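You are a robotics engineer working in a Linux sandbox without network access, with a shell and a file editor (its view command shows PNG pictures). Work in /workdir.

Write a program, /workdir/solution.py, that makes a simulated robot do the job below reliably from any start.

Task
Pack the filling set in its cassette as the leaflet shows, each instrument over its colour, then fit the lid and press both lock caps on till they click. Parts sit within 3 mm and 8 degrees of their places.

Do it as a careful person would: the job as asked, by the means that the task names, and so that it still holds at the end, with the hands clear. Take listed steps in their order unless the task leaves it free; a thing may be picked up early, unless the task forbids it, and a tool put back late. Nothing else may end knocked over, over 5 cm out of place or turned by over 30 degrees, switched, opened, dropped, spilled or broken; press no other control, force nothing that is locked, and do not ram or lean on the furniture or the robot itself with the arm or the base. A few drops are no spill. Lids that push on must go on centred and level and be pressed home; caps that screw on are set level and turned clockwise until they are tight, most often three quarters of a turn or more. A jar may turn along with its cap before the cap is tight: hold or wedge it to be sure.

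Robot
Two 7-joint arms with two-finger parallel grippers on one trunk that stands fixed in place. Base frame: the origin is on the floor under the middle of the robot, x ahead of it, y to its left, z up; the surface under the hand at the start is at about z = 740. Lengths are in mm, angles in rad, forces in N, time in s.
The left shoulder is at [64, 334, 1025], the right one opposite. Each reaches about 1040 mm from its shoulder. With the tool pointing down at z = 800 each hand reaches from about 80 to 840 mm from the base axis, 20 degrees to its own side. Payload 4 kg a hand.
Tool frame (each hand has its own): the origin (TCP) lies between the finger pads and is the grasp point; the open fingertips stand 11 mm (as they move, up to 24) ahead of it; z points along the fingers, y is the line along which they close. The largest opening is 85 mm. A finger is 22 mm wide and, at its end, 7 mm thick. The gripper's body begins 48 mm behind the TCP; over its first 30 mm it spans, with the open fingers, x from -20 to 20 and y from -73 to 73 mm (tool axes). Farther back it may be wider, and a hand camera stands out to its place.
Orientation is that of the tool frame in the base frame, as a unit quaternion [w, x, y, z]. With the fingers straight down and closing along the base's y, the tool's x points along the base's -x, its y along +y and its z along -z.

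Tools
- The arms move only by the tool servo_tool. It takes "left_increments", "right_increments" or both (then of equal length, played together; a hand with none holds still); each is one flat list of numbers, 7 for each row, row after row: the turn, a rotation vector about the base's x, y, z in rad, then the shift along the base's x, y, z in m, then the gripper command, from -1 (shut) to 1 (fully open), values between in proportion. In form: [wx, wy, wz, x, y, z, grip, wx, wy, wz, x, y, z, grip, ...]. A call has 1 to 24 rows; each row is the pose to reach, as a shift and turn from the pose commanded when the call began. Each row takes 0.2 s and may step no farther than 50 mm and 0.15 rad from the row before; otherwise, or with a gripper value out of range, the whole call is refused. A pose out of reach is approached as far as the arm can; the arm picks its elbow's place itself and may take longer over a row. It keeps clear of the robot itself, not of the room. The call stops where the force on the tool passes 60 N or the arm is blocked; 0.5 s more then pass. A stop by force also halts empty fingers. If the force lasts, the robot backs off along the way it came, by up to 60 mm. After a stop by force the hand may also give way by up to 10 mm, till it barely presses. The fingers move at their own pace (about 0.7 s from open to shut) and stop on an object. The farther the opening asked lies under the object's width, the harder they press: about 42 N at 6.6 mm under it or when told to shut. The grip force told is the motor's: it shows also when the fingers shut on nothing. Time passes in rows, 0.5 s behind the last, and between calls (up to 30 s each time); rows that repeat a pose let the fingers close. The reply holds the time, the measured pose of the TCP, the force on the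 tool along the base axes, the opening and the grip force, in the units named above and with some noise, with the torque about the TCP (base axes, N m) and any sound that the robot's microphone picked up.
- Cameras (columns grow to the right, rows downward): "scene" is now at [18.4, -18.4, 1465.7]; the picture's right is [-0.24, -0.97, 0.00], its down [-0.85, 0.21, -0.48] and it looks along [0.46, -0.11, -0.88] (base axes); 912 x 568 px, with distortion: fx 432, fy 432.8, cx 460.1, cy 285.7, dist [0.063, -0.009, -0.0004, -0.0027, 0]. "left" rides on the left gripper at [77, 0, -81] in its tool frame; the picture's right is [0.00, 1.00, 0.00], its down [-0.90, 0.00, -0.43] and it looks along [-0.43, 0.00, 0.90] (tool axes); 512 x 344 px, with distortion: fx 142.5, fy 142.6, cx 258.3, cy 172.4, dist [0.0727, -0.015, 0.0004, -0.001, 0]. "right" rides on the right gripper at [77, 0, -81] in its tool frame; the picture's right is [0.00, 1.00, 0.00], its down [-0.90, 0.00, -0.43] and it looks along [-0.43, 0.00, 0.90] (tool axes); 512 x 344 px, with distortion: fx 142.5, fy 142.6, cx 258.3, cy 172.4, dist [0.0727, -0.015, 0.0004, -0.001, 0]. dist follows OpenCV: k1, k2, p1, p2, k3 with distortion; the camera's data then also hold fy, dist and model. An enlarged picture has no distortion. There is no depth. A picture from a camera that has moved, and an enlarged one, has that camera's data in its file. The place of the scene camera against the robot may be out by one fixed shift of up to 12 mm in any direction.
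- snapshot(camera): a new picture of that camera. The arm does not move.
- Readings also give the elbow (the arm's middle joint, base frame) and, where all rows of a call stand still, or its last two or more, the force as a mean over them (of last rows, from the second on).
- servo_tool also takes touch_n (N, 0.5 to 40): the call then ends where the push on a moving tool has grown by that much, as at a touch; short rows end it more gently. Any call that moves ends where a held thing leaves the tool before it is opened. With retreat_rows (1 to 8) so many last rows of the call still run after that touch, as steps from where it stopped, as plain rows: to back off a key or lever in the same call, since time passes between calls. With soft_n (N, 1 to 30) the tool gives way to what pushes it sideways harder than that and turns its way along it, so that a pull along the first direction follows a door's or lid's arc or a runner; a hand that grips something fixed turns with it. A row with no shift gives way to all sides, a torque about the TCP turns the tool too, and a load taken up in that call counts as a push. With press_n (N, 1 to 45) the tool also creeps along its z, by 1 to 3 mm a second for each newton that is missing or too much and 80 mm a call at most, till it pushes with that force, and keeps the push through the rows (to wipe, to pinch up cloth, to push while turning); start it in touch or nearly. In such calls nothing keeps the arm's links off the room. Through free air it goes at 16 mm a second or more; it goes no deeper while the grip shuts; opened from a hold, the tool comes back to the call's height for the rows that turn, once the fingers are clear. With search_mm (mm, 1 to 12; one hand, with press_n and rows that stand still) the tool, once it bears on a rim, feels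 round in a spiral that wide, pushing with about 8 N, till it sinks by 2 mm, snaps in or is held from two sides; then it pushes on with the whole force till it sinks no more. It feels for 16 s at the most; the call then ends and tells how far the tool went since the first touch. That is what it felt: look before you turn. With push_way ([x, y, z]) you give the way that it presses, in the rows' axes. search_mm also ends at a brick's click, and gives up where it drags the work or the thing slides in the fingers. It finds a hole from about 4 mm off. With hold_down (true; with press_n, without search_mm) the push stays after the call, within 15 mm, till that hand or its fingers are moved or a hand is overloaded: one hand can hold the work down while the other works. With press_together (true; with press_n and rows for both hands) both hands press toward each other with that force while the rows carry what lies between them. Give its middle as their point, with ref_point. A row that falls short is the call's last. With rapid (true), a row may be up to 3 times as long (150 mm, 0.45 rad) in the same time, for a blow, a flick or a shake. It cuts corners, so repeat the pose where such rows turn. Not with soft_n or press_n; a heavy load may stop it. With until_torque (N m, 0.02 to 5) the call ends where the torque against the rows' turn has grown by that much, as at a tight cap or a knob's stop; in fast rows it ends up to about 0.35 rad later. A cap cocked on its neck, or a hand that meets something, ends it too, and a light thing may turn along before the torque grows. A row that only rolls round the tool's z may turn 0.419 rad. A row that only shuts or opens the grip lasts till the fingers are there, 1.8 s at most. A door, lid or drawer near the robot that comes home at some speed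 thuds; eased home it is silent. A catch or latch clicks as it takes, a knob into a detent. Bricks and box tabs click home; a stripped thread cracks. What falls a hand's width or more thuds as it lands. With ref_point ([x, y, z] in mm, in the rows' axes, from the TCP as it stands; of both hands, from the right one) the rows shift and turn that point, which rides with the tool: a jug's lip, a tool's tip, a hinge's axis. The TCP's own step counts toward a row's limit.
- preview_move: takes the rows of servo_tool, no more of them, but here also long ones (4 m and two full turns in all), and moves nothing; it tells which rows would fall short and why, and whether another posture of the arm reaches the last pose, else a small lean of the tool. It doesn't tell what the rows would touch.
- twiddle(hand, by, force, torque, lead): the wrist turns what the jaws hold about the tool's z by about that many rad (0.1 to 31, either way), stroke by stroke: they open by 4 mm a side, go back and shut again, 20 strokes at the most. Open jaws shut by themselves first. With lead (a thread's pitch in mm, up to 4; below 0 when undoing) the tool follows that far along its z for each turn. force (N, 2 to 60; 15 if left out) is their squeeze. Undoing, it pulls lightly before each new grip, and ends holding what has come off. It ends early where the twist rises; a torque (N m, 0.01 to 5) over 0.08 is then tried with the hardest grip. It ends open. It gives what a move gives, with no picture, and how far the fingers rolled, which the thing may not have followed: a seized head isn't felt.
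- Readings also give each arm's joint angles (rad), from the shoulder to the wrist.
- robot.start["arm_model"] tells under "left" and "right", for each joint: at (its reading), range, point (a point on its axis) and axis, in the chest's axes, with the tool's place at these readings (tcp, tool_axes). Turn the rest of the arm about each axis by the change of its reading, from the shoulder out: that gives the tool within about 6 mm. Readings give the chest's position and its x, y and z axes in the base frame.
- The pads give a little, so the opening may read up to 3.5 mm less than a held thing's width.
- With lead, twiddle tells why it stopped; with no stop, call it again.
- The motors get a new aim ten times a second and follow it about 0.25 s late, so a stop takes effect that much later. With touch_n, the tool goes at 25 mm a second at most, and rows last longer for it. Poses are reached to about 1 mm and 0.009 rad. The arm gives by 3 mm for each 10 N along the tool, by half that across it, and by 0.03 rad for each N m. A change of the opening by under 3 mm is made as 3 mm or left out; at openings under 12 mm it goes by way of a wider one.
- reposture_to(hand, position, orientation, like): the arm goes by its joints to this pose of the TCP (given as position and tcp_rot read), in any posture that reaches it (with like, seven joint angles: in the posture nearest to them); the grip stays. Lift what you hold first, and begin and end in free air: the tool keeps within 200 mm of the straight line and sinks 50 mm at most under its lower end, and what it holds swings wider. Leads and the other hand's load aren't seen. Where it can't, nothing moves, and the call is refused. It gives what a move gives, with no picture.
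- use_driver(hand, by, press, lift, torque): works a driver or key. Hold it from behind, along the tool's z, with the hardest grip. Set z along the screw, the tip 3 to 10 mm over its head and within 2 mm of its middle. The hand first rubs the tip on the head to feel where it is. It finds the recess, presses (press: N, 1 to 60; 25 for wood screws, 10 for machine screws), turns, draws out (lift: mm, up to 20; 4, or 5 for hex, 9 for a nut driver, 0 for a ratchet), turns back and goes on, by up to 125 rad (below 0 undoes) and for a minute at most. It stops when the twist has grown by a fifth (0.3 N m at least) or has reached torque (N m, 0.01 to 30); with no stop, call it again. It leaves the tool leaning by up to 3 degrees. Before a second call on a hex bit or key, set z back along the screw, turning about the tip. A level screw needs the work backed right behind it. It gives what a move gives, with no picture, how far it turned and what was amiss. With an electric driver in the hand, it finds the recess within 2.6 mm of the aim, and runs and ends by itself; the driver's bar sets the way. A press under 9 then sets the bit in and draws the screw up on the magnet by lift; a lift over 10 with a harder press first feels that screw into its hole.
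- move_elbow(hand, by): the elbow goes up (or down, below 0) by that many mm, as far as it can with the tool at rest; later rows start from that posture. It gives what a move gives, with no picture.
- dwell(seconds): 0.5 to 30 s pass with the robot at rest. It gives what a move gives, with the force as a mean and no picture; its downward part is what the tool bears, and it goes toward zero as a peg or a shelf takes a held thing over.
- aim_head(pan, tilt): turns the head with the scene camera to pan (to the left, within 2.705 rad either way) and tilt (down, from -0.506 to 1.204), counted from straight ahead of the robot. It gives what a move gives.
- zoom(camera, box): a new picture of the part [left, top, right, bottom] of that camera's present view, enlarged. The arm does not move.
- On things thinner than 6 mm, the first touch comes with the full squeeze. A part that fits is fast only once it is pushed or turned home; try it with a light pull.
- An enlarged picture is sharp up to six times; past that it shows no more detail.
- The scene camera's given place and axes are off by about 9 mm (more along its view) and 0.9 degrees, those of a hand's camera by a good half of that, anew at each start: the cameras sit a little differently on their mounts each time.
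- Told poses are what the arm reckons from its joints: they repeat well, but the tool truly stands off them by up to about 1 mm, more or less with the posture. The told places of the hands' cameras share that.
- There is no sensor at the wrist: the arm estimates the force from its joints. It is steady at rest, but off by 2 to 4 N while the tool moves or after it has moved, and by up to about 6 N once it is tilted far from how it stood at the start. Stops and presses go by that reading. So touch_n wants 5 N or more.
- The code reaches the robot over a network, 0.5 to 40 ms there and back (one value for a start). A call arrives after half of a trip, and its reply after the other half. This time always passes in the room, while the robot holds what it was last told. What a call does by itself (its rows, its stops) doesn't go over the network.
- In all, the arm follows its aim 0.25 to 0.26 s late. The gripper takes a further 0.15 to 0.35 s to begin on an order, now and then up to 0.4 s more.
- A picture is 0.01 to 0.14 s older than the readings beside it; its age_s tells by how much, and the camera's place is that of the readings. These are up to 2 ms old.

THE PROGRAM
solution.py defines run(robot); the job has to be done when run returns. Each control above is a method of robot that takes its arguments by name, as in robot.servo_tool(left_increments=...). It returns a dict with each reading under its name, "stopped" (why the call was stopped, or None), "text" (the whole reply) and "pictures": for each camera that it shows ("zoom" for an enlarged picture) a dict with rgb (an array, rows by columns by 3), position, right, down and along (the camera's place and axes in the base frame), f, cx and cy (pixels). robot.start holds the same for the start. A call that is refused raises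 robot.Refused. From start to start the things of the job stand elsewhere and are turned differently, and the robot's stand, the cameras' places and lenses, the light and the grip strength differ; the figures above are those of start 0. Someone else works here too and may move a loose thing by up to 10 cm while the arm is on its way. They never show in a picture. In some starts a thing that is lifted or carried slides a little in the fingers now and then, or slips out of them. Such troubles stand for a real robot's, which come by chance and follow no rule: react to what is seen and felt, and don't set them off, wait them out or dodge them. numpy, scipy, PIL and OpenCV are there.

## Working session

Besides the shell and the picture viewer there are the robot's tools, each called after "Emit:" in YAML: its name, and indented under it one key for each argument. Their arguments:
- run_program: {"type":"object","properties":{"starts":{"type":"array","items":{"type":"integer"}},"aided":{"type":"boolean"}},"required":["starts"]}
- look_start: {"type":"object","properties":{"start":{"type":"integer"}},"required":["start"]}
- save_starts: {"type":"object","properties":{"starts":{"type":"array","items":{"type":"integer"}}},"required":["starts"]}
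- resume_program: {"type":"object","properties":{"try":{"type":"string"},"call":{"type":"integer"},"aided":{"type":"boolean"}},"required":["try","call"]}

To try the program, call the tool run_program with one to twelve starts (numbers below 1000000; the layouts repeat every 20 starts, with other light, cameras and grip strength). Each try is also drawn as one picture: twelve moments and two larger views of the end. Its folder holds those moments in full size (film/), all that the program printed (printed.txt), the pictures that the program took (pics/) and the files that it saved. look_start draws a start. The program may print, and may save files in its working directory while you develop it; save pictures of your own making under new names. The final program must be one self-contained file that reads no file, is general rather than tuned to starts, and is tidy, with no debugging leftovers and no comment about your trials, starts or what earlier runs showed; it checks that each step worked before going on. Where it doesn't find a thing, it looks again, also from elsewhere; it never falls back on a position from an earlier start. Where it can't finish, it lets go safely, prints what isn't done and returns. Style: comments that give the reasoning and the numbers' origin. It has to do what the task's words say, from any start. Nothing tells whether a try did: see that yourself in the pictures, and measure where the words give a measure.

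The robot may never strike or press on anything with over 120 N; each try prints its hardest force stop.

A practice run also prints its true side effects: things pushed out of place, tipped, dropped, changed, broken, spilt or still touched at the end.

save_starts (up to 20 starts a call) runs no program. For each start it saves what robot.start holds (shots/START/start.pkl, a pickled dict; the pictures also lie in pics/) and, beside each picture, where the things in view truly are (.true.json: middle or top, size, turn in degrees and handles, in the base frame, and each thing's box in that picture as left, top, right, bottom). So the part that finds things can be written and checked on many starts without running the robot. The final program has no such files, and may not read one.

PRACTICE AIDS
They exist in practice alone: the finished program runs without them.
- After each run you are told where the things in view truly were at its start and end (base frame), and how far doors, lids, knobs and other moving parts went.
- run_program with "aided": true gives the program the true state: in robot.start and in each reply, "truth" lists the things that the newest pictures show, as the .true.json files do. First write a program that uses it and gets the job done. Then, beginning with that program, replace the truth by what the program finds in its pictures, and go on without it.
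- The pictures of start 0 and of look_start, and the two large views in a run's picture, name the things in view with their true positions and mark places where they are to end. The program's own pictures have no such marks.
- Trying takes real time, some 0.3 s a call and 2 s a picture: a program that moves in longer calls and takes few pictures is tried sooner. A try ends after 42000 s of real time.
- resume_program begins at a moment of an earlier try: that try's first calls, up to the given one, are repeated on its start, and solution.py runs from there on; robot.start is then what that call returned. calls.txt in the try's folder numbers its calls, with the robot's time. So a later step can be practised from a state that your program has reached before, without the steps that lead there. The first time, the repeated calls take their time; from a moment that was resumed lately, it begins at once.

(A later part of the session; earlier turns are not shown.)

```bash
cd /workdir && cat dev/summary.sh; N=6 W=160 dev/summary.sh runs/046_start2* 2>&1 | head -120
```

```text
#!/bin/bash
# one line per notable event
for d in "$@"; do echo "== $d $(tail -1 $d/log.txt | cut -c1-40) feels: $(awk '/ plan /{if(n)printf "%s%d ",nm,n; nm=substr($0,index($0,"plan")+5,2); n=0} / feel /{if(nm!="")n++} END{printf "%s%d",nm,n}' $d/log.txt)"
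grep -E "FAIL|FIND|UNFIN|pressed False|   ! " $d/log.txt | grep -v "heard: snap" | cut -c1-${W:-150} | head -${N:-8}; done
== runs/046_start224 [ 749  855.0] end 2265s feels: no1 no1 re1 or1 ye1 gr1 bl1 pu1 ca2 po22 po1 bu1 li1 lo2 lo2
[ 223  293.1]    ! servo_tool stopped in row 5 (right hand): the held thing left the tool; the commanded pose is now the measured one ['stopped in row 5 (right 
[ 223  293.1]    MOVE FAILED [-0.07 -0.15 -0.2 ] [-0.03 -0.19 -0.25] [0.051, 0.99, 0.12, 0.965, -0.099, 1.382, 1.616]
[ 223  293.1] LOWER FAILED yellow instrument 0.0
[ 230  299.6] FIND yellow instrument (68.1,-240.5,13.0|-90.1 t0) []
[ 378  465.1]    ! servo_tool stopped in row 6 (right hand): the held thing left the tool; the commanded pose is now the measured one ['stopped in row 6 (right 
[ 378  465.1]    MOVE FAILED [0.13 0.22 0.17] [-0.05 -0.03  0.  ] [0.387, 0.363, 0.264, 2.224, -0.171, 0.572, 0.002]
== runs/046_start225 [ 538  638.5] end 1991s feels: no1 no1 re1 or1 ye1 gr1 bl1 pu1 ca2 po1 bu1 li1 lo2 lo2
[ 320  402.2]    ! servo_tool stopped in row 6 (right hand): the held thing left the tool; the commanded pose is now the measured one ['stopped in row 6 (right 
[ 320  402.2]    MOVE FAILED [-0.19  0.36  0.32] [0.   0.   0.13] [0.915, 0.469, 0.182, 1.963, -0.122, 0.719, 0.92]
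[ 320  402.2] LOWER FAILED card 0.0
[ 327  408.5] FIND card (-182.3,-65.1,0.0|-89.8 t0) []
== runs/046_start226 [ 521  617.5] end 1915s feels: no1 no1 re1 or1 ye1 gr1 bl1 pu1 ca3 po1 bu1 li1 lo2 lo2
== runs/046_start227 [ 579  659.8] end 2010s feels: no1 no2 re1 or1 ye1 gr1 bl1 pu1 ca2 po1 bu3 li1 lo2 lo2
== runs/046_start228 [ 615  728.5] end 2090s feels: no1 no4 re1 or1 ye1 gr1 bl1 pu1 ca3 po1 po3 bu1 li1 lo2 lo2
[ 123  189.3] FIND pot (-225.2,-67.9,-5.0|-174.5 t32) []
== runs/046_start229 [ 711  791.2] end 2165s feels: no1 no4 re1 or1 ye1 gr1 bl1 pu1 ca4 po12 bu1 li1 lo2 lo2
[ 401  467.9]    ! servo_tool stopped in row 4 (left hand): the held thing left the tool; the commanded pose is now the measured one ['stopped in row 4 (left ha
[ 401  467.9]    MOVE FAILED [ 0.49  0.25 -0.27] [ 0.01 -0.13 -0.03] [0.74, 0.661, -0.414, 1.752, 0.045, 0.634, 1.002]
[ 401  467.9] LOWER FAILED pot 0.0
[ 420  495.5] FIND pot (-211.2,-102.0,0.0|-0.0 t0) []
== runs/046_start230 [ 676  795.7] end 2293s feels: no1 no1 re1 or1 ye1 gr1 bl1 pu1 ca16 ca2 po1 bu1 li1 lo2 lo2
[ 125  186.7] FIND pot (-235.4,-123.9,1.0|-176.5 t90) []
[ 417  486.3] LOWER FAILED card 1.6
[ 432  503.0] FIND card (-182.5,-64.7,0.0|-90.2 t0) []
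[ 476  580.7]    ! servo_tool stopped in row 6 (left hand): the held thing left the tool; the commanded pose is now the measured one ['stopped in row 6 (left ha
[ 476  580.7] LOWER FAILED pot 0.0
[ 483  587.2] FIND pot (-195.1,26.4,0.0|0.0 t0) []
== runs/046_start231 [ 561  645.2] end 2019s feels: no1 no5 re1 or1 ye1 gr1 bl1 pu1 ca4 po1 bu1 li1 lo2 lo2
== runs/046_start232 [ 572  673.2] end 1954s feels: no1 no1 re1 or1 ye1 gr1 bl1 pu1 ca8 po1 bu3 li1 lo2 lo2
[ 132  190.1] TAKE FAILED notched rack
[ 136  192.9] FIND notched rack (-193.5,89.0,0.0|-90.4 t0) []
== runs/046_start233 [ 566  644.3] end 2005s feels: no3 no1 re1 or1 ye1 gr1 bl1 pu1 ca7 po1 bu1 li1 lo2 lo2
[ 515  590.0] TAKE FAILED lock cap
[ 521  596.1] FIND lock cap (-95.7,183.7,0.0|-0.0 t0) []
== runs/046_start234 [ 617  782.0] end 2156s feels: no1 no1 re1 or1 ye1 gr1 bl1 pu1 ca2 po1 po1 po1 bu2 li1 lo2 lo2
== runs/046_start235 [ 573  675.5] end 2068s feels: no1 no1 re1 or1 ye1 gr1 bl1 pu1 ca2 po1 po3 bu1 li1 lo2 lo3
```

View /workdir/runs/046_start224/film.png

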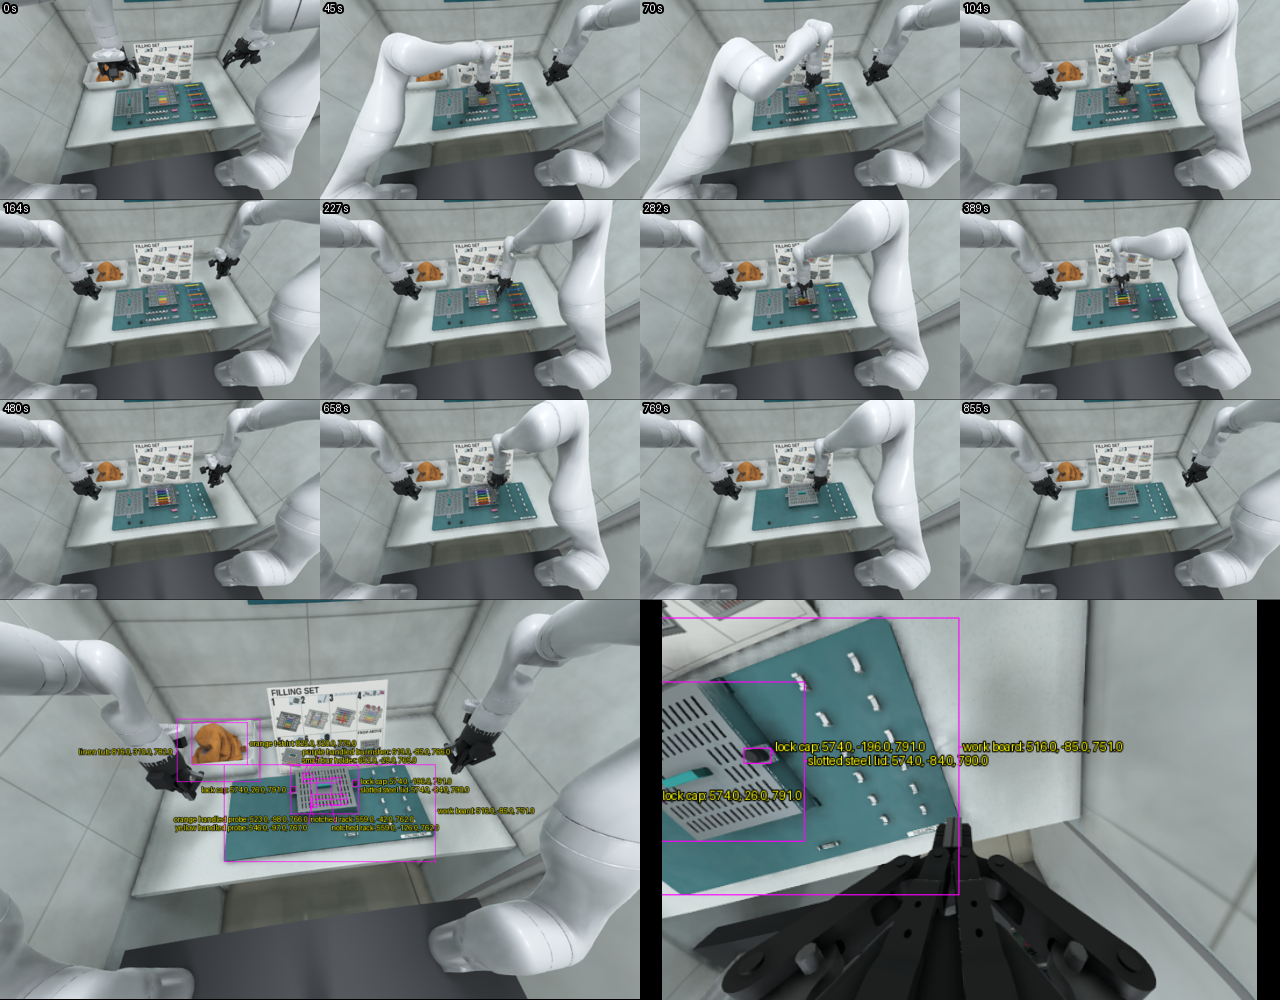

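```bash
cd /workdir && grep -v " spot " runs/046_start224/log.txt | awk '/plan pot/{p=1} /plan bur/{p=0} p' | cut -c1-170 | head -70
```

```text
[ 369  452.3] plan pot right (-202.6,-187.7,0.0|-0.0 t0) (77.0,-64.0,2.5|-0.0 t0) w 22 lean 0 0
[ 373  458.3]    follow #58 0.72 (-202.6,-187.7,0.0|-0.0 t0) -> (-201.6,-189.3,0.0|2.1 t0)
[ 375  460.3]    follow #59 0.75 (-201.6,-189.3,0.0|-0.0 t0) -> (-201.4,-189.3,0.0|-3.7 t0)
[ 377  463.7]    grip 0 21.7 23.1
[ 378  465.1]    ! servo_tool stopped in row 6 (right hand): the held thing left the tool; the commanded pose is now the measured one ['stopped in row 6 (right hand): the
[ 378  465.1]    MOVE FAILED [0.13 0.22 0.17] [-0.05 -0.03  0.  ] [0.387, 0.363, 0.264, 2.224, -0.171, 0.572, 0.002]
[ 378  465.1] LOWER FAILED pot 0.0
[ 379  466.5]    grip 25.5 26.0 0.1
[ 387  474.7] inspect [-201.31 -189.24    0.  ] () right
[ 387  474.7] FIND pot (-201.1,-178.2,0.0|-0.0 t0) []
[ 388  474.7] plan pot right (-201.1,-178.2,0.0|180.0 t0) (77.0,-64.0,2.5|180.0 t0) w 22 lean 0 0
[ 392  483.9]    follow #62 0.74 (-201.1,-178.2,0.0|180.0 t0) -> (-201.5,-178.8,0.0|176.5 t0)
[ 394  485.9]    follow #63 0.76 (-201.5,-178.8,0.0|180.0 t0) -> (-201.3,-178.9,0.0|170.5 t0)
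[ 396  489.3]    grip 0 21.1 22.5
[ 400  493.9]      inhand 0.69 [0.1, -0.7, 0.1, -0.2, 0.1, -0.0] slid 0.73 [-0.1, -0.7, 0.6, -0.4, 1.3, -0.0]
[ 400  493.9]    follow #64 0.67 (0.0,0.0,0.0|-0.0 t0) -> (0.3,0.6,0.0|0.2 t0)
[ 401  495.2]      held (76.3,-65.0,60.0|-180.0 t0) [ 76.3 -65.   74.1] 21.1 []
[ 406  500.8]    feel 7.47 off [ 0.13 -0.36] lag 1.47 F [0.6, 0.1, 2.0] w 20.8
[ 414  507.5]    feel 3.47 off [0.23 0.14] lag 1.47 F [-0.6, -1.3, 0.5] w 20.8
[ 420  512.9]    feel 7.57 off [ 0.23 -0.86] lag 1.57 F [0.8, -0.9, 2.3] w 20.8
[ 427  519.5]    feel 6.97 off [ 0.63 -0.36] lag 2.97 F [-1.0, -2.2, 5.2] w 20.8
[ 433  524.7]    feel 7.77 off [-0.87  0.34] lag 1.77 F [-2.9, -1.1, 4.7] w 20.8
[ 439  530.6]    feel 7.27 off [ 0.03 -0.06] lag 1.27 F [1.2, 0.0, 0.5] w 20.8
[ 445  535.8]    feel 8.17 off [-0.27 -0.36] lag 2.17 F [0.2, -0.7, 2.1] w 20.8
[ 451  541.0]    feel 7.57 off [-0.17  0.24] lag 1.57 F [0.3, 0.0, 3.0] w 20.8
[ 457  546.1]    feel 8.27 off [ 0.23 -0.36] lag 2.27 F [-0.8, 0.1, 4.0] w 20.8
[ 465  552.8]    feel 3.27 off [0.33 0.14] lag 1.27 F [-1.1, 1.0, 0.7] w 20.8
[ 471  558.1]    feel 8.37 off [0.33 0.14] lag 2.37 F [0.9, -1.7, 2.8] w 20.8
[ 477  563.3]    feel 8.47 off [ 0.13 -0.56] lag 2.47 F [-2.1, -1.1, 2.9] w 20.8
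[ 483  569.2]    feel 8.37 off [-0.07 -0.06] lag 2.37 F [-1.6, 1.3, 5.3] w 20.8
[ 491  576.0]    feel 3.37 off [ 0.13 -0.06] lag 1.37 F [0.7, 1.9, 3.7] w 20.8
[ 497  582.1]    feel 8.27 off [ 0.53 -0.06] lag 2.27 F [1.1, 0.4, 2.8] w 20.8
[ 503  587.3]    feel 8.07 off [0.43 0.34] lag 2.07 F [-0.2, -1.0, 2.6] w 20.8
[ 509  592.4]    feel 8.27 off [ 0.23 -0.06] lag 2.27 F [-0.4, -0.2, 2.0] w 20.8
[ 515  597.6]    feel 8.37 off [0.63 0.24] lag 2.37 F [-0.9, 0.3, 2.6] w 20.8
[ 521  602.8]    feel 8.27 off [0.33 0.14] lag 2.27 F [1.7, -0.1, 2.6] w 20.8
[ 527  608.0]    feel 8.37 off [0.03 0.04] lag 2.37 F [-0.3, -1.1, 4.1] w 20.8
[ 533  613.9]    feel 8.17 off [-0.47 -0.16] lag 2.17 F [0.8, 0.8, 3.6] w 20.8
[ 534  615.8] LOWER FAILED pot 20.8
[ 545  628.2]    feel 2.88 off [0.57 0.28] lag 2.88 F [1.2, -0.9, 7.6] w 20.8
[ 547  630.5]    grip 25.5 25.1 0.0
[ 555  638.7] inspect [-200.8  -178.63    0.  ] () right
[ 555  638.7] FIND pot (-200.4,-177.3,0.0|0.0 t0) []
[ 556  638.7] plan pot right (-200.4,-177.3,0.0|0.0 t0) (77.0,-64.0,2.5|-0.0 t0) w 22 lean 0 0
[ 560  648.6]    follow #67 0.74 (-200.4,-177.3,0.0|0.0 t0) -> (-200.1,-178.1,0.0|16.5 t0)
[ 562  650.6]    follow #68 0.76 (-200.1,-178.1,0.0|0.0 t0) -> (-200.2,-178.1,0.0|-6.8 t0)
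[ 564  654.0]    grip 0 20.8 23.1
[ 568  659.3]      inhand 0.71 [-0.6, -0.6, -0.3, -0.2, 0.3, -0.0] slid 0.72 [-1.0, -0.7, 0.3, -0.2, 1.5, 0.0]
[ 568  659.3]    follow #69 0.66 (0.0,0.0,0.0|-0.0 t0) -> (0.1,-0.7,0.0|-0.2 t0)
[ 569  660.7]      held (77.0,-65.0,59.2|-0.1 t0) [ 77.1 -65.   73.3] 20.8 []
[ 578  670.2]    feel 0.61 off [ 0.75 -0.12] lag 2.61 F [-0.5, -1.9, 3.1] w 20.8
[ 580  672.5]    grip 25.5 25.1 0.1
[ 583  675.0]    follow #70 0.81 (77.0,-64.0,2.5|-0.0 t0) -> (77.0,-64.3,2.5|13.9 t0)
[ 583  675.0] packed pot (77.0,-64.3,2.5|0.0 t0)
```

```bash
cd /workdir && cat src/3_vision.py
```

```text
# ---------------------------------------------------------------- seeing

# Colours as measured once the camera's cast is taken out: hues in degrees, and the board's red, green and blue.
HUES = {"red": 2, "orange": 26, "yellow": 47, "green": 132, "blue": 216, "purple": 267, "pink": 330}
TEAL = np.array([0.68, 1, 1])
FAINT = 0.02  # the slope of an edge that counts by half: a step of about 5 % in brightness
ON_A_SURFACE = np.diag([10, 10, 0, 0, 0, 10.0])[[0, 1, 5]]  # each row: a likely change of a pose
NEAR_A_SURFACE = np.vstack([ON_A_SURFACE, [0, 0, 1, 0, 0, 0]])  # the arm may be 1 mm higher or lower than it tells
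ANYHOW = np.diag([10, 10, 5, 8, 8, 10.0])
BETWEEN_PADS = np.diag([0.1, 1, 0.1, 0.3, 0.1, 0.1])  # in the tool's axes: the fingers may meet off the middle
SLID = np.diag([5, 1, 5, 2, 10, 2.0])  # likewise: the part may have slid along the pads
PLACE_PITCH = 2.5
# Agreements: no wrong thing reaches the first, the right one reaches the second even in poor light, and a
# closer look adds up to the third. The likeliest of the three best fits is allowed more.
GOOD, FAIR, DOUBTS = 0.55, 0.42, (0.2, 0.12, 0.12)

Edges = namedtuple("Edges", "points pixels normals weights merits share")
Fit = namedtuple("Fit", "agreement pose")  # the agreement with the pictures runs from 0 to 1


def best_of(fits):
    return max(fits, key=lambda fit: fit.agreement, default=Fit(0.0, None))


def sample(image, pixels):
    """The image at these pixels (rows by columns by 2), interpolated."""
    return cv2.remap(image, pixels.astype(np.float32), None, cv2.INTER_LINEAR, borderMode=cv2.BORDER_REPLICATE)


def slopes(image):
    return [cv2.Scharr(image, cv2.CV_32F, dx, 1 - dx, scale=1 / 32) for dx in (1, 0)]


def edge_strength(products, nx, ny, faint):
    """From 0 to 1, how much the colour changes along the normal (nx, ny) and not along the edge."""
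    xx, xy, yy = products
    squared = np.clip(nx * nx * xx + 2 * nx * ny * xy + ny * ny * yy, 0, xx + yy)
    across, along = np.sqrt(squared), np.sqrt(xx + yy - squared)
    contrast = np.maximum(across - 1.5 * along, 0)
    return contrast / (contrast + faint), across


def slope_products(gx, gy):
    return [np.einsum("...c,...c", a, b) for a, b in ((gx, gx), (gx, gy), (gy, gy))]


class View:
    """An enlarged, and so undistorted, picture of a hand camera."""

    def __init__(self, picture, frame, tool, opening, mount, cast):
        self.focal, self.centre = picture["f"], np.array([picture["cx"], picture["cy"]])
        self.rgb, self.size = picture["rgb"], np.array(picture["rgb"].shape[1::-1])
        self.tool, self.opening = tool, opening
        told = shift(picture["position"])
        told[:3, :3] = Rotation.from_matrix(np.c_[picture["right"], picture["down"], picture["along"]]).as_matrix()
        self.in_tool = inverse(frame @ tool) @ told
        self.remount(mount)
        # On a logarithmic scale an edge is as strong in the arm's shadow as in full light. Colour counts
        # more than brightness, or the green and blue handles would fade into the teal board.
        tone = np.log(self.rgb.astype(np.float32) + 20)
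        self.tone = tone + 1.5 * (tone - tone.mean(axis=2, keepdims=True))
        self.gx, self.gy = slopes(cv2.GaussianBlur(self.tone, (0, 0), 0.8))
        self.hsv = cv2.cvtColor(cv2.blur((self.rgb / cast).astype(np.float32), (3, 3)), cv2.COLOR_RGB2HSV)

    def remount(self, mount):
        """Correct the camera's told place by a shift and turn in the tool frame."""
        self.camera = self.tool @ nudged(self.in_tool, mount)
        self.eye = self.camera[:3, 3]

    def project(self, points):
        local = (points - self.eye) @ self.camera[:3, :3]
        return self.focal * local[..., :2] / np.maximum(local[..., 2:], 1) + self.centre

    def scale(self, point):
        """Pixels to the mm at that point."""
        return self.focal / max((point - self.eye) @ self.camera[:3, 2], 1)

    @cached_property
    def clear(self):
        """A mask that is 1 where the fingers leave the view free, and 0 at the picture's rim."""
        u, v = np.meshgrid(*(np.linspace(0, n - 1, n // 4) for n in self.size))
        rays = np.c_[(np.c_[u.ravel(), v.ravel()] - self.centre) / self.focal, np.ones(u.size)]
        return cv2.resize(self.shows(apply(self.camera, 400 * rays)).reshape(u.shape).astype(np.uint8), self.size)

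    def unexplained(self, things):
        """The clear mask, less the edges of things that are known."""
        mask = self.clear.copy()
        for shape, pose in things:
            index = shape.seen_from(apply(inverse(pose), self.eye))
            index = index[self.shows(apply(pose, shape.points[index]))]
            half = shape.tangents[index] * shape.lengths[index, None] / 2
            ends = self.project(apply(pose, shape.points[index, None] + np.stack([half, -half], axis=1)))
            cv2.polylines(mask, list(ends.round().astype(np.int32)), False, 0, 3)
        return mask

    def shows(self, points, others=()):
        """Which points are in the picture and hidden by neither the fingers nor the other things."""
        pixels = self.project(points)
        shown = np.all((pixels > 3) & (pixels < self.size - 4), axis=1)
        for shape, pose in [(gripper(round(self.opening), False), self.tool), *others]:
            back = inverse(pose)
            shown[shown] = ~shape.hides(apply(back, points[shown]), apply(back, self.eye), 0.5)
        return shown

    def pick(self, image, points):
        """The image's values at these points, all of which are in the picture."""
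        column, row = self.project(points).round().astype(int).T
        return image[row, column]

    def coloured(self, points, colour):
        """Which of these points may have that colour. The board's saturation is 0.32."""
        hue, saturation, _ = self.pick(self.hsv, points).T
        if colour == "grey":
            return saturation < 0.22
        off = np.abs(wrapped(hue - HUES[colour]))
        if colour == "pink":  # in bright light it pales, and where the red is at its limit it burns out to white
            return (off < 30) & (saturation > 0.08) | (self.pick(self.rgb, points)[:, 0] > 245)
        return (off < 12) & (saturation > 0.3)

    def edges(self, shape, pose, reach, others=()):
        """Pair each visible edge point of the shape with an edge of the picture at most reach pixels off."""
        index = shape.seen_from(apply(inverse(pose), self.eye))
        whole = shape.lengths[index].sum()
        index = index[self.shows(apply(pose, shape.points[index]), others)]
        if not len(index):
            return None
        points = shape.points[index]
        pixels = self.project(apply(pose, points))
        run = self.project(apply(pose, points + shape.tangents[index])) - pixels
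        normals = run[:, ::-1] * [-1, 1] / (np.linalg.norm(run, axis=1, keepdims=True) + 1e-9)
        steps = np.arange(-np.ceil(reach) - 0.5, np.ceil(reach) + 0.6, 0.5)
        line = pixels[:, None] + steps[:, None] * normals[:, None]
        gx, gy, (nx, ny) = sample(self.gx, line), sample(self.gy, line), normals.T[..., None]
        strength, slope = edge_strength(slope_products(gx, gy), nx, ny, FAINT)
        strength *= (shape.owner[index, None] != SLOT) | (gx.sum(axis=2) * nx + gy.sum(axis=2) * ny < 0)
        before, here, after = slope[:, :-2], slope[:, 1:-1], slope[:, 2:]
        peaks = (here >= before) & (here > after)
        merit = peaks * strength[:, 1:-1] * np.exp(-(steps[1:-1] / reach) ** 2)
        best = np.arange(len(index)), merit.argmax(axis=1)
        vertex = 0.25 * (before - after)[best] / np.minimum((before - 2 * here + after)[best], -1e-9)
        offsets = steps[1:-1][best[1]] + np.clip(vertex, -0.5, 0.5)
        weights = shape.lengths[index] * np.linalg.norm(run, axis=1) / self.scale(pose[:3, 3]) + 1e-9
        return Edges(points, pixels + offsets[:, None] * normals, normals, weights, merit[best],
                     shape.lengths[index].sum() / whole)

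    def agreement(self, shape, pose, others):
        """How well the picture bears out the shape's edges, given that models and arms are good to 0.8 mm."""
        edges = self.edges(shape, pose, max(0.8 * self.scale(pose[:3, 3]), 1.5), others)
        # A sliver of a shape proves little, so less than a third of its edges counts in proportion.
        return np.average(edges.merits, weights=edges.weights) * min(1, 3 * edges.share) if edges else 0.0

    def misfit(self, edges, pose):
        """The weighted distances in pixels between a shape's edges and their partners."""
        apart = np.sum((self.project(apply(pose, edges.points)) - edges.pixels) * edges.normals, axis=1)
        return apart * np.sqrt(edges.weights * edges.merits)


def improved(residuals, values):
    """One Gauss-Newton step, on values that are scaled to be about 1."""
    now = residuals(values)
    slope = np.array([residuals(values + step) - now for step in 1e-3 * np.eye(len(values))]).T / 1e-3
    return values - np.linalg.lstsq(slope, now, rcond=None)[0]


def refine(shape, start, views, others=(), freedom=ON_A_SURFACE, slack=1.5):
    """Fit a pose that is about slack mm off; the agreement is that of the worst view."""
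    others = [(thing, place) for thing, place in others if distance(place, start) < thing.radius + shape.radius + 30]
    values, pose = np.zeros(len(freedom)), start
    for _ in range(25):  # whenever the fit has settled, the edges' reach is halved, down to 1.5 pixels
        reaches = [max(slack * view.scale(pose[:3, 3]), 1.5) for view in views]
        pairs = [(view, view.edges(shape, pose, reach, others)) for view, reach in zip(views, reaches)]
        if any(edges is None for _, edges in pairs):
            return Fit(0.0, start)

        def residuals(trial):
            moved = nudged(start, trial @ freedom)
            return np.concatenate([trial] + [view.misfit(edges, moved) for view, edges in pairs])

        values, last = improved(residuals, values), pose
        pose = nudged(start, values @ freedom)
        if np.abs(apply(pose - last, shape.corners)).max() < slack / 8 + 0.02:
            if max(reaches) == 1.5:
                break
            slack /= 2
    return Fit(min(view.agreement(shape, pose, others) for view in views), pose)


def grid(xs, ys, pitch=PLACE_PITCH):
    """Places (x, y) within these limits."""
    return np.stack(np.meshgrid(np.arange(*xs, pitch), np.arange(*ys, pitch)), axis=-1).reshape(-1, 2)


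def search(views, masks, shape, rest, places, turned, count, spread):
    """The likeliest poses of a shape near these places, scored; rest gives its height, tilt and rough heading.

    The pictures are redrawn as a map of the level of each edge. There perspective is gone, and one
    outline can be slid over all the places at once, as long as they are seen from about the same side.
    """
    middle = np.r_[places.mean(axis=0), rest[2, 3]]
    ray = np.mean([view.eye for view in views], axis=0) - middle
    radius = np.linalg.norm(apply(rest, shape.corners)[:, :2], axis=1).max()
    scale = min(view.scale(middle) for view in views)
    cell = max(1.2 / scale, radius / 70, 0.4)  # no finer than the pixels, or than the shape's size calls for
    border = int(radius / cell) + 2
    low = places.min(axis=0) - spread
    inner = ((places.max(axis=0) + spread - low) / cell).astype(int) + 1
    xs, ys = (low[k] + cell * np.arange(-border, inner[k] + border) for k in (0, 1))
    ground = np.stack(np.meshgrid(xs, ys, [0.0], indexing="ij"), axis=-1)[:, :, 0]
    tones = [cv2.GaussianBlur(view.tone, (0, 0), 0.6 * cell * scale) for view in views]

    @lru_cache(maxsize=None)
    def maps(height):
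        """The strength of edges at this height, for each of eight directions."""
        across = np.radians(np.arange(90, 270, 22.5, np.float32))[:, None, None]
        strengths = []
        for view, tone, mask in zip(views, tones, masks):
            pixels = view.project(ground + height * Z)
            products = slope_products(*slopes(sample(tone, pixels))[::-1])
            strengths.append(edge_strength(products, np.cos(across), np.sin(across), 1.5 * FAINT)[0])
            strengths[-1][:, sample(mask, pixels) == 0] = 0.25  # neither for nor against
        return np.mean(strengths, axis=0)

    best, best_turn = np.zeros(inner, np.float32), np.zeros(inner)
    step = np.degrees(2 * cell / radius)  # which moves the shape's ends by two cells
    for about in step * np.arange(-(turned // step), turned // step + 1):
        pose = turn(Z, about) @ rest
        index = shape.seen_from(apply(inverse(pose), ray + rest[2, 3] * Z))
        points, tangents = apply(pose, shape.points[index]), shape.tangents[index] @ pose[:3, :3].T
        runs = (tangents - tangents[:, 2:] * ray / ray[2])[:, :2]  # how the edges run on the maps
        weights = shape.lengths[index] * np.linalg.norm(runs, axis=1)
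        directions = np.round(np.degrees(np.arctan2(runs[:, 1], runs[:, 0])) / 22.5).astype(int) % 8
        cells, heights = np.round(points[:, :2] / cell).astype(int) + border, np.round(points[:, 2] / 1.5) * 1.5
        score = np.zeros(inner, np.float32)
        for (i, j), height, k, weight in zip(cells, heights, directions, weights / weights.sum()):
            cv2.scaleAdd(maps(height)[k, i:i + inner[0], j:j + inner[1]], weight, score, score)
        best_turn[score > best] = about
        best = np.maximum(best, score)

    allowed = np.zeros(inner, np.uint8)
    allowed[tuple(((places - low) / cell).astype(int).T)] = 1
    best *= cv2.dilate(allowed, np.ones((int(2 * spread / cell) | 1,) * 2, np.uint8))
    guesses = []
    while len(guesses) < count and best.max() > 0:
        i, j = np.unravel_index(best.argmax(), best.shape)
        guesses.append(Fit(best[i, j], shift(*(low + cell * np.array([i, j])), 0) @ turn(Z, best_turn[i, j]) @ rest))
        cv2.circle(best, (int(j), int(i)), int(min(radius / 4, 7) / cell), 0, -1)
    return guesses


def search_near(view, mask, shape, pose, span, turned):
    rest = shift(*-pose[:2, 3], 0) @ pose
    return [guess.pose for guess in search([view], [mask], shape, rest, pose[None, :2, 3], turned, 2, span)]


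def follow(shape, pose, view, others, span):
    """The best fit at the same height, within span mm and a few degrees of a pose.

    A rack that is out by one tooth fits nearly as well, so a far fit has to be clearly the better one.
    """
    guesses = search_near(view, view.unexplained(others), shape, pose, span, 4)
    # At a low angle, the arm's error in height would pass for a far larger shift along the line of sight.
    freedom = NEAR_A_SURFACE if angle(view.eye - pose[:3, 3], Z) > 55 else ON_A_SURFACE
    fits = [refine(shape, guess, [view], others, freedom) for guess in [pose, *guesses]]
    return max(fits, key=lambda fit: fit.agreement - 0.1 * (distance(fit.pose, pose) > 10))


def best_first(fits):
    return sorted(fits, key=lambda fit: -fit.agreement)


def ranked(part, fits):
    """The best fit at each place, the best of them first."""
    kept = []
    for fit in best_first(fits):
        if all(part.apart(fit.pose, better.pose)[0] > 12 for better in kept):
            kept.append(fit)
    return kept


def borne(shape, pose, things):
    """Whether a shape rests on one of these things and isn't sunk into any. Rims and stands are hollow."""
    solid = [(thing, place) for thing, place in things if thing not in (RIMS, CRADLE, CARD_STAND)]
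    return clearance(shape, shift(0, 0, -3) @ pose, things) < 0.5 and clearance(shape, pose, solid) > -2.5


def spot(part, views, others, surfaces):
    """Fits of a part anywhere in a pair of views, the best first; surfaces are pairs of a height and its places."""
    shape, masks = part.shape, [view.unexplained(others) for view in views]
    before = turn(Z, yaw(part.seat if part.pose is None else part.pose))

    def likeliest(grounds, rests):
        """Search only where the part's colour shows, in tiles small enough to be seen from one side."""
        guesses = []
        for (height, places), rest in itertools.product(grounds, rests):
            rest = shift(0, 0, height) @ before @ rest
            turned = 0 if part.axis is Z and abs(rest[2, 2]) > 0.999 else 90
            middles = level(places, part.middle(rest)[2])
            for view in views:
                middles = middles[view.shows(middles)]
            middles = middles[np.any([view.coloured(middles, part.colour) for view in views], axis=0)]
            places = middles[views[0].shows(middles, others), :2]
            tiles = (places - places.min(axis=0, initial=np.inf)) // (80 + 3 * shape.radius)
            for tile in np.unique(tiles, axis=0):
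                guesses += search(views, masks, shape, rest, places[np.all(tiles == tile, axis=1)], turned, 4,
                                  max(PLACE_PITCH, shape.radius / 6))
        return best_first(guesses)[:24]

    def judged(fit, askew):
        """The fit, marked down where the part's body would be of the wrong colour, or couldn't rest like that."""
        core = apply(fit.pose, shape.core)
        right = np.concatenate([view.coloured(core[view.shows(core, others)], part.colour) for view in views])
        agreement = fit.agreement * min(1, 2 * right.sum() / max(len(right), 1))
        if (askew or part.home is not None or over_cassette(fit.pose[:2, 3])) and not borne(shape, fit.pose, others):
            agreement -= 0.15
        # A handle shows poorly on its own colour and on the board, which leaves its height in doubt.
        if part.axis is X and part.nested(fit.pose):
            agreement *= 1.3
        # More freedom always fits a little better, and the more so the smaller the shape is.
        return Fit(agreement - askew * min(3.5 / shape.radius, 0.1), fit.pose)

    bare = [(top, places) for top, places in surfaces if top <= FLOOR]
    guesses = best_first(likeliest(surfaces, part.rests) + likeliest(bare, part.props))[:24]
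    poses = [guess.pose for guess in guesses] + [part.seat] * (part.pose is not None)
    fits = [judged(refine(shape, pose, views, others, slack=2), False) for pose in poses]
    if best_of(fits).agreement < GOOD:  # it may lie askew on something, not far from where it fell
        guesses = ranked(part, fits)[:3]
        if part.pose is not None:
            near = [(top, places[np.linalg.norm(places - part.pose[:2, 3], axis=1) < 90]) for top, places in surfaces]
            turns = [slant @ rest for slant in part.slants for rest in part.rests]
            # Turned nearly upside down, a shape hides its finer details, and would fit too easily.
            guesses += likeliest(near, [lying(shape, turned) for turned in turns if turned[2, 2] > -0.6])
        fits += [judged(refine(shape, guess.pose, views, others, ANYHOW, 3), True) for guess in guesses]
    return ranked(part, fits)


def as_held(part, hold, view):
    """The hold, corrected by how the part shows between the fingers."""
    expected, axes = view.tool @ inverse(hold.tool), np.kron(np.eye(2), view.tool[:3, :3].T)
    fit = refine(part.shape, expected, [view], (), BETWEEN_PADS @ axes, 2)
    # One picture tells a slide toward the camera only by the part's size; the small parts leave that in doubt.
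    if part.shape not in (CARD, POT, CAP):
        slid = refine(part.shape, expected, [view], (), SLID @ axes, 3)
        if slid.agreement > fit.agreement + 0.2 and part.apart(slid.pose, expected)[0] < 6:
            fit = slid
    return hold._replace(tool=inverse(part.unspun(fit.pose, expected)) @ view.tool)


def find_cassette(view, near, span, turned):
    """The cassette in the view of a camera that isn't calibrated yet, and may misjudge heights by 16 mm."""
    guesses = [guess for rise in (-16, -8, 0, 8, 16)
               for guess in search_near(view, view.clear, CASSETTE, shift(0, 0, rise) @ near, span, turned)]
    fit = best_of(refine(CASSETTE, guess, [view], (), ANYHOW, 4) for guess in guesses)
    return fit.pose if fit.agreement > 0.62 else None  # a fit that is out by one row of slots stays below


def colour_cast(views):
    """The cast of a camera and the light, from the strip of bare board on the cassette's right."""
    strip = level(grid((-140, 100), (-170, -105)), 0)
    return np.median(np.vstack([view.pick(view.rgb, strip[view.shows(strip)]) for view in views]), axis=0) / TEAL


def calibrate(views):
    """The error of a hand camera's told mount, and the cassette's pose, from views of the cassette.

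    Views from several sides fix everything but the camera's height on the tool, which looks the same as
    the cassette's height. So the frame's height has to be right already.
    """
    pairs = [(view, find_cassette(view, SAME, 25, 4)) for view in views]
    pairs = [(view, view.edges(CASSETTE, seen, 1.5)) for view, seen in pairs if seen is not None]
    if len(pairs) < 3:
        return None

    def unpacked(values):
        for view in views:
            view.remount(values[:6])
        return nudged(SAME, values[6:] @ ON_A_SURFACE)

    def residuals(values):
        pose = unpacked(values)
        return np.concatenate([values / 10] + [view.misfit(edges, pose) for view, edges in pairs])

    values = np.zeros(9)
    for _ in range(4):
        values = improved(residuals, improved(residuals, values))
        pose = unpacked(values)
        pairs = [(view, view.edges(CASSETTE, pose, 2)) for view, _ in pairs]
    return values[:6], pose
```

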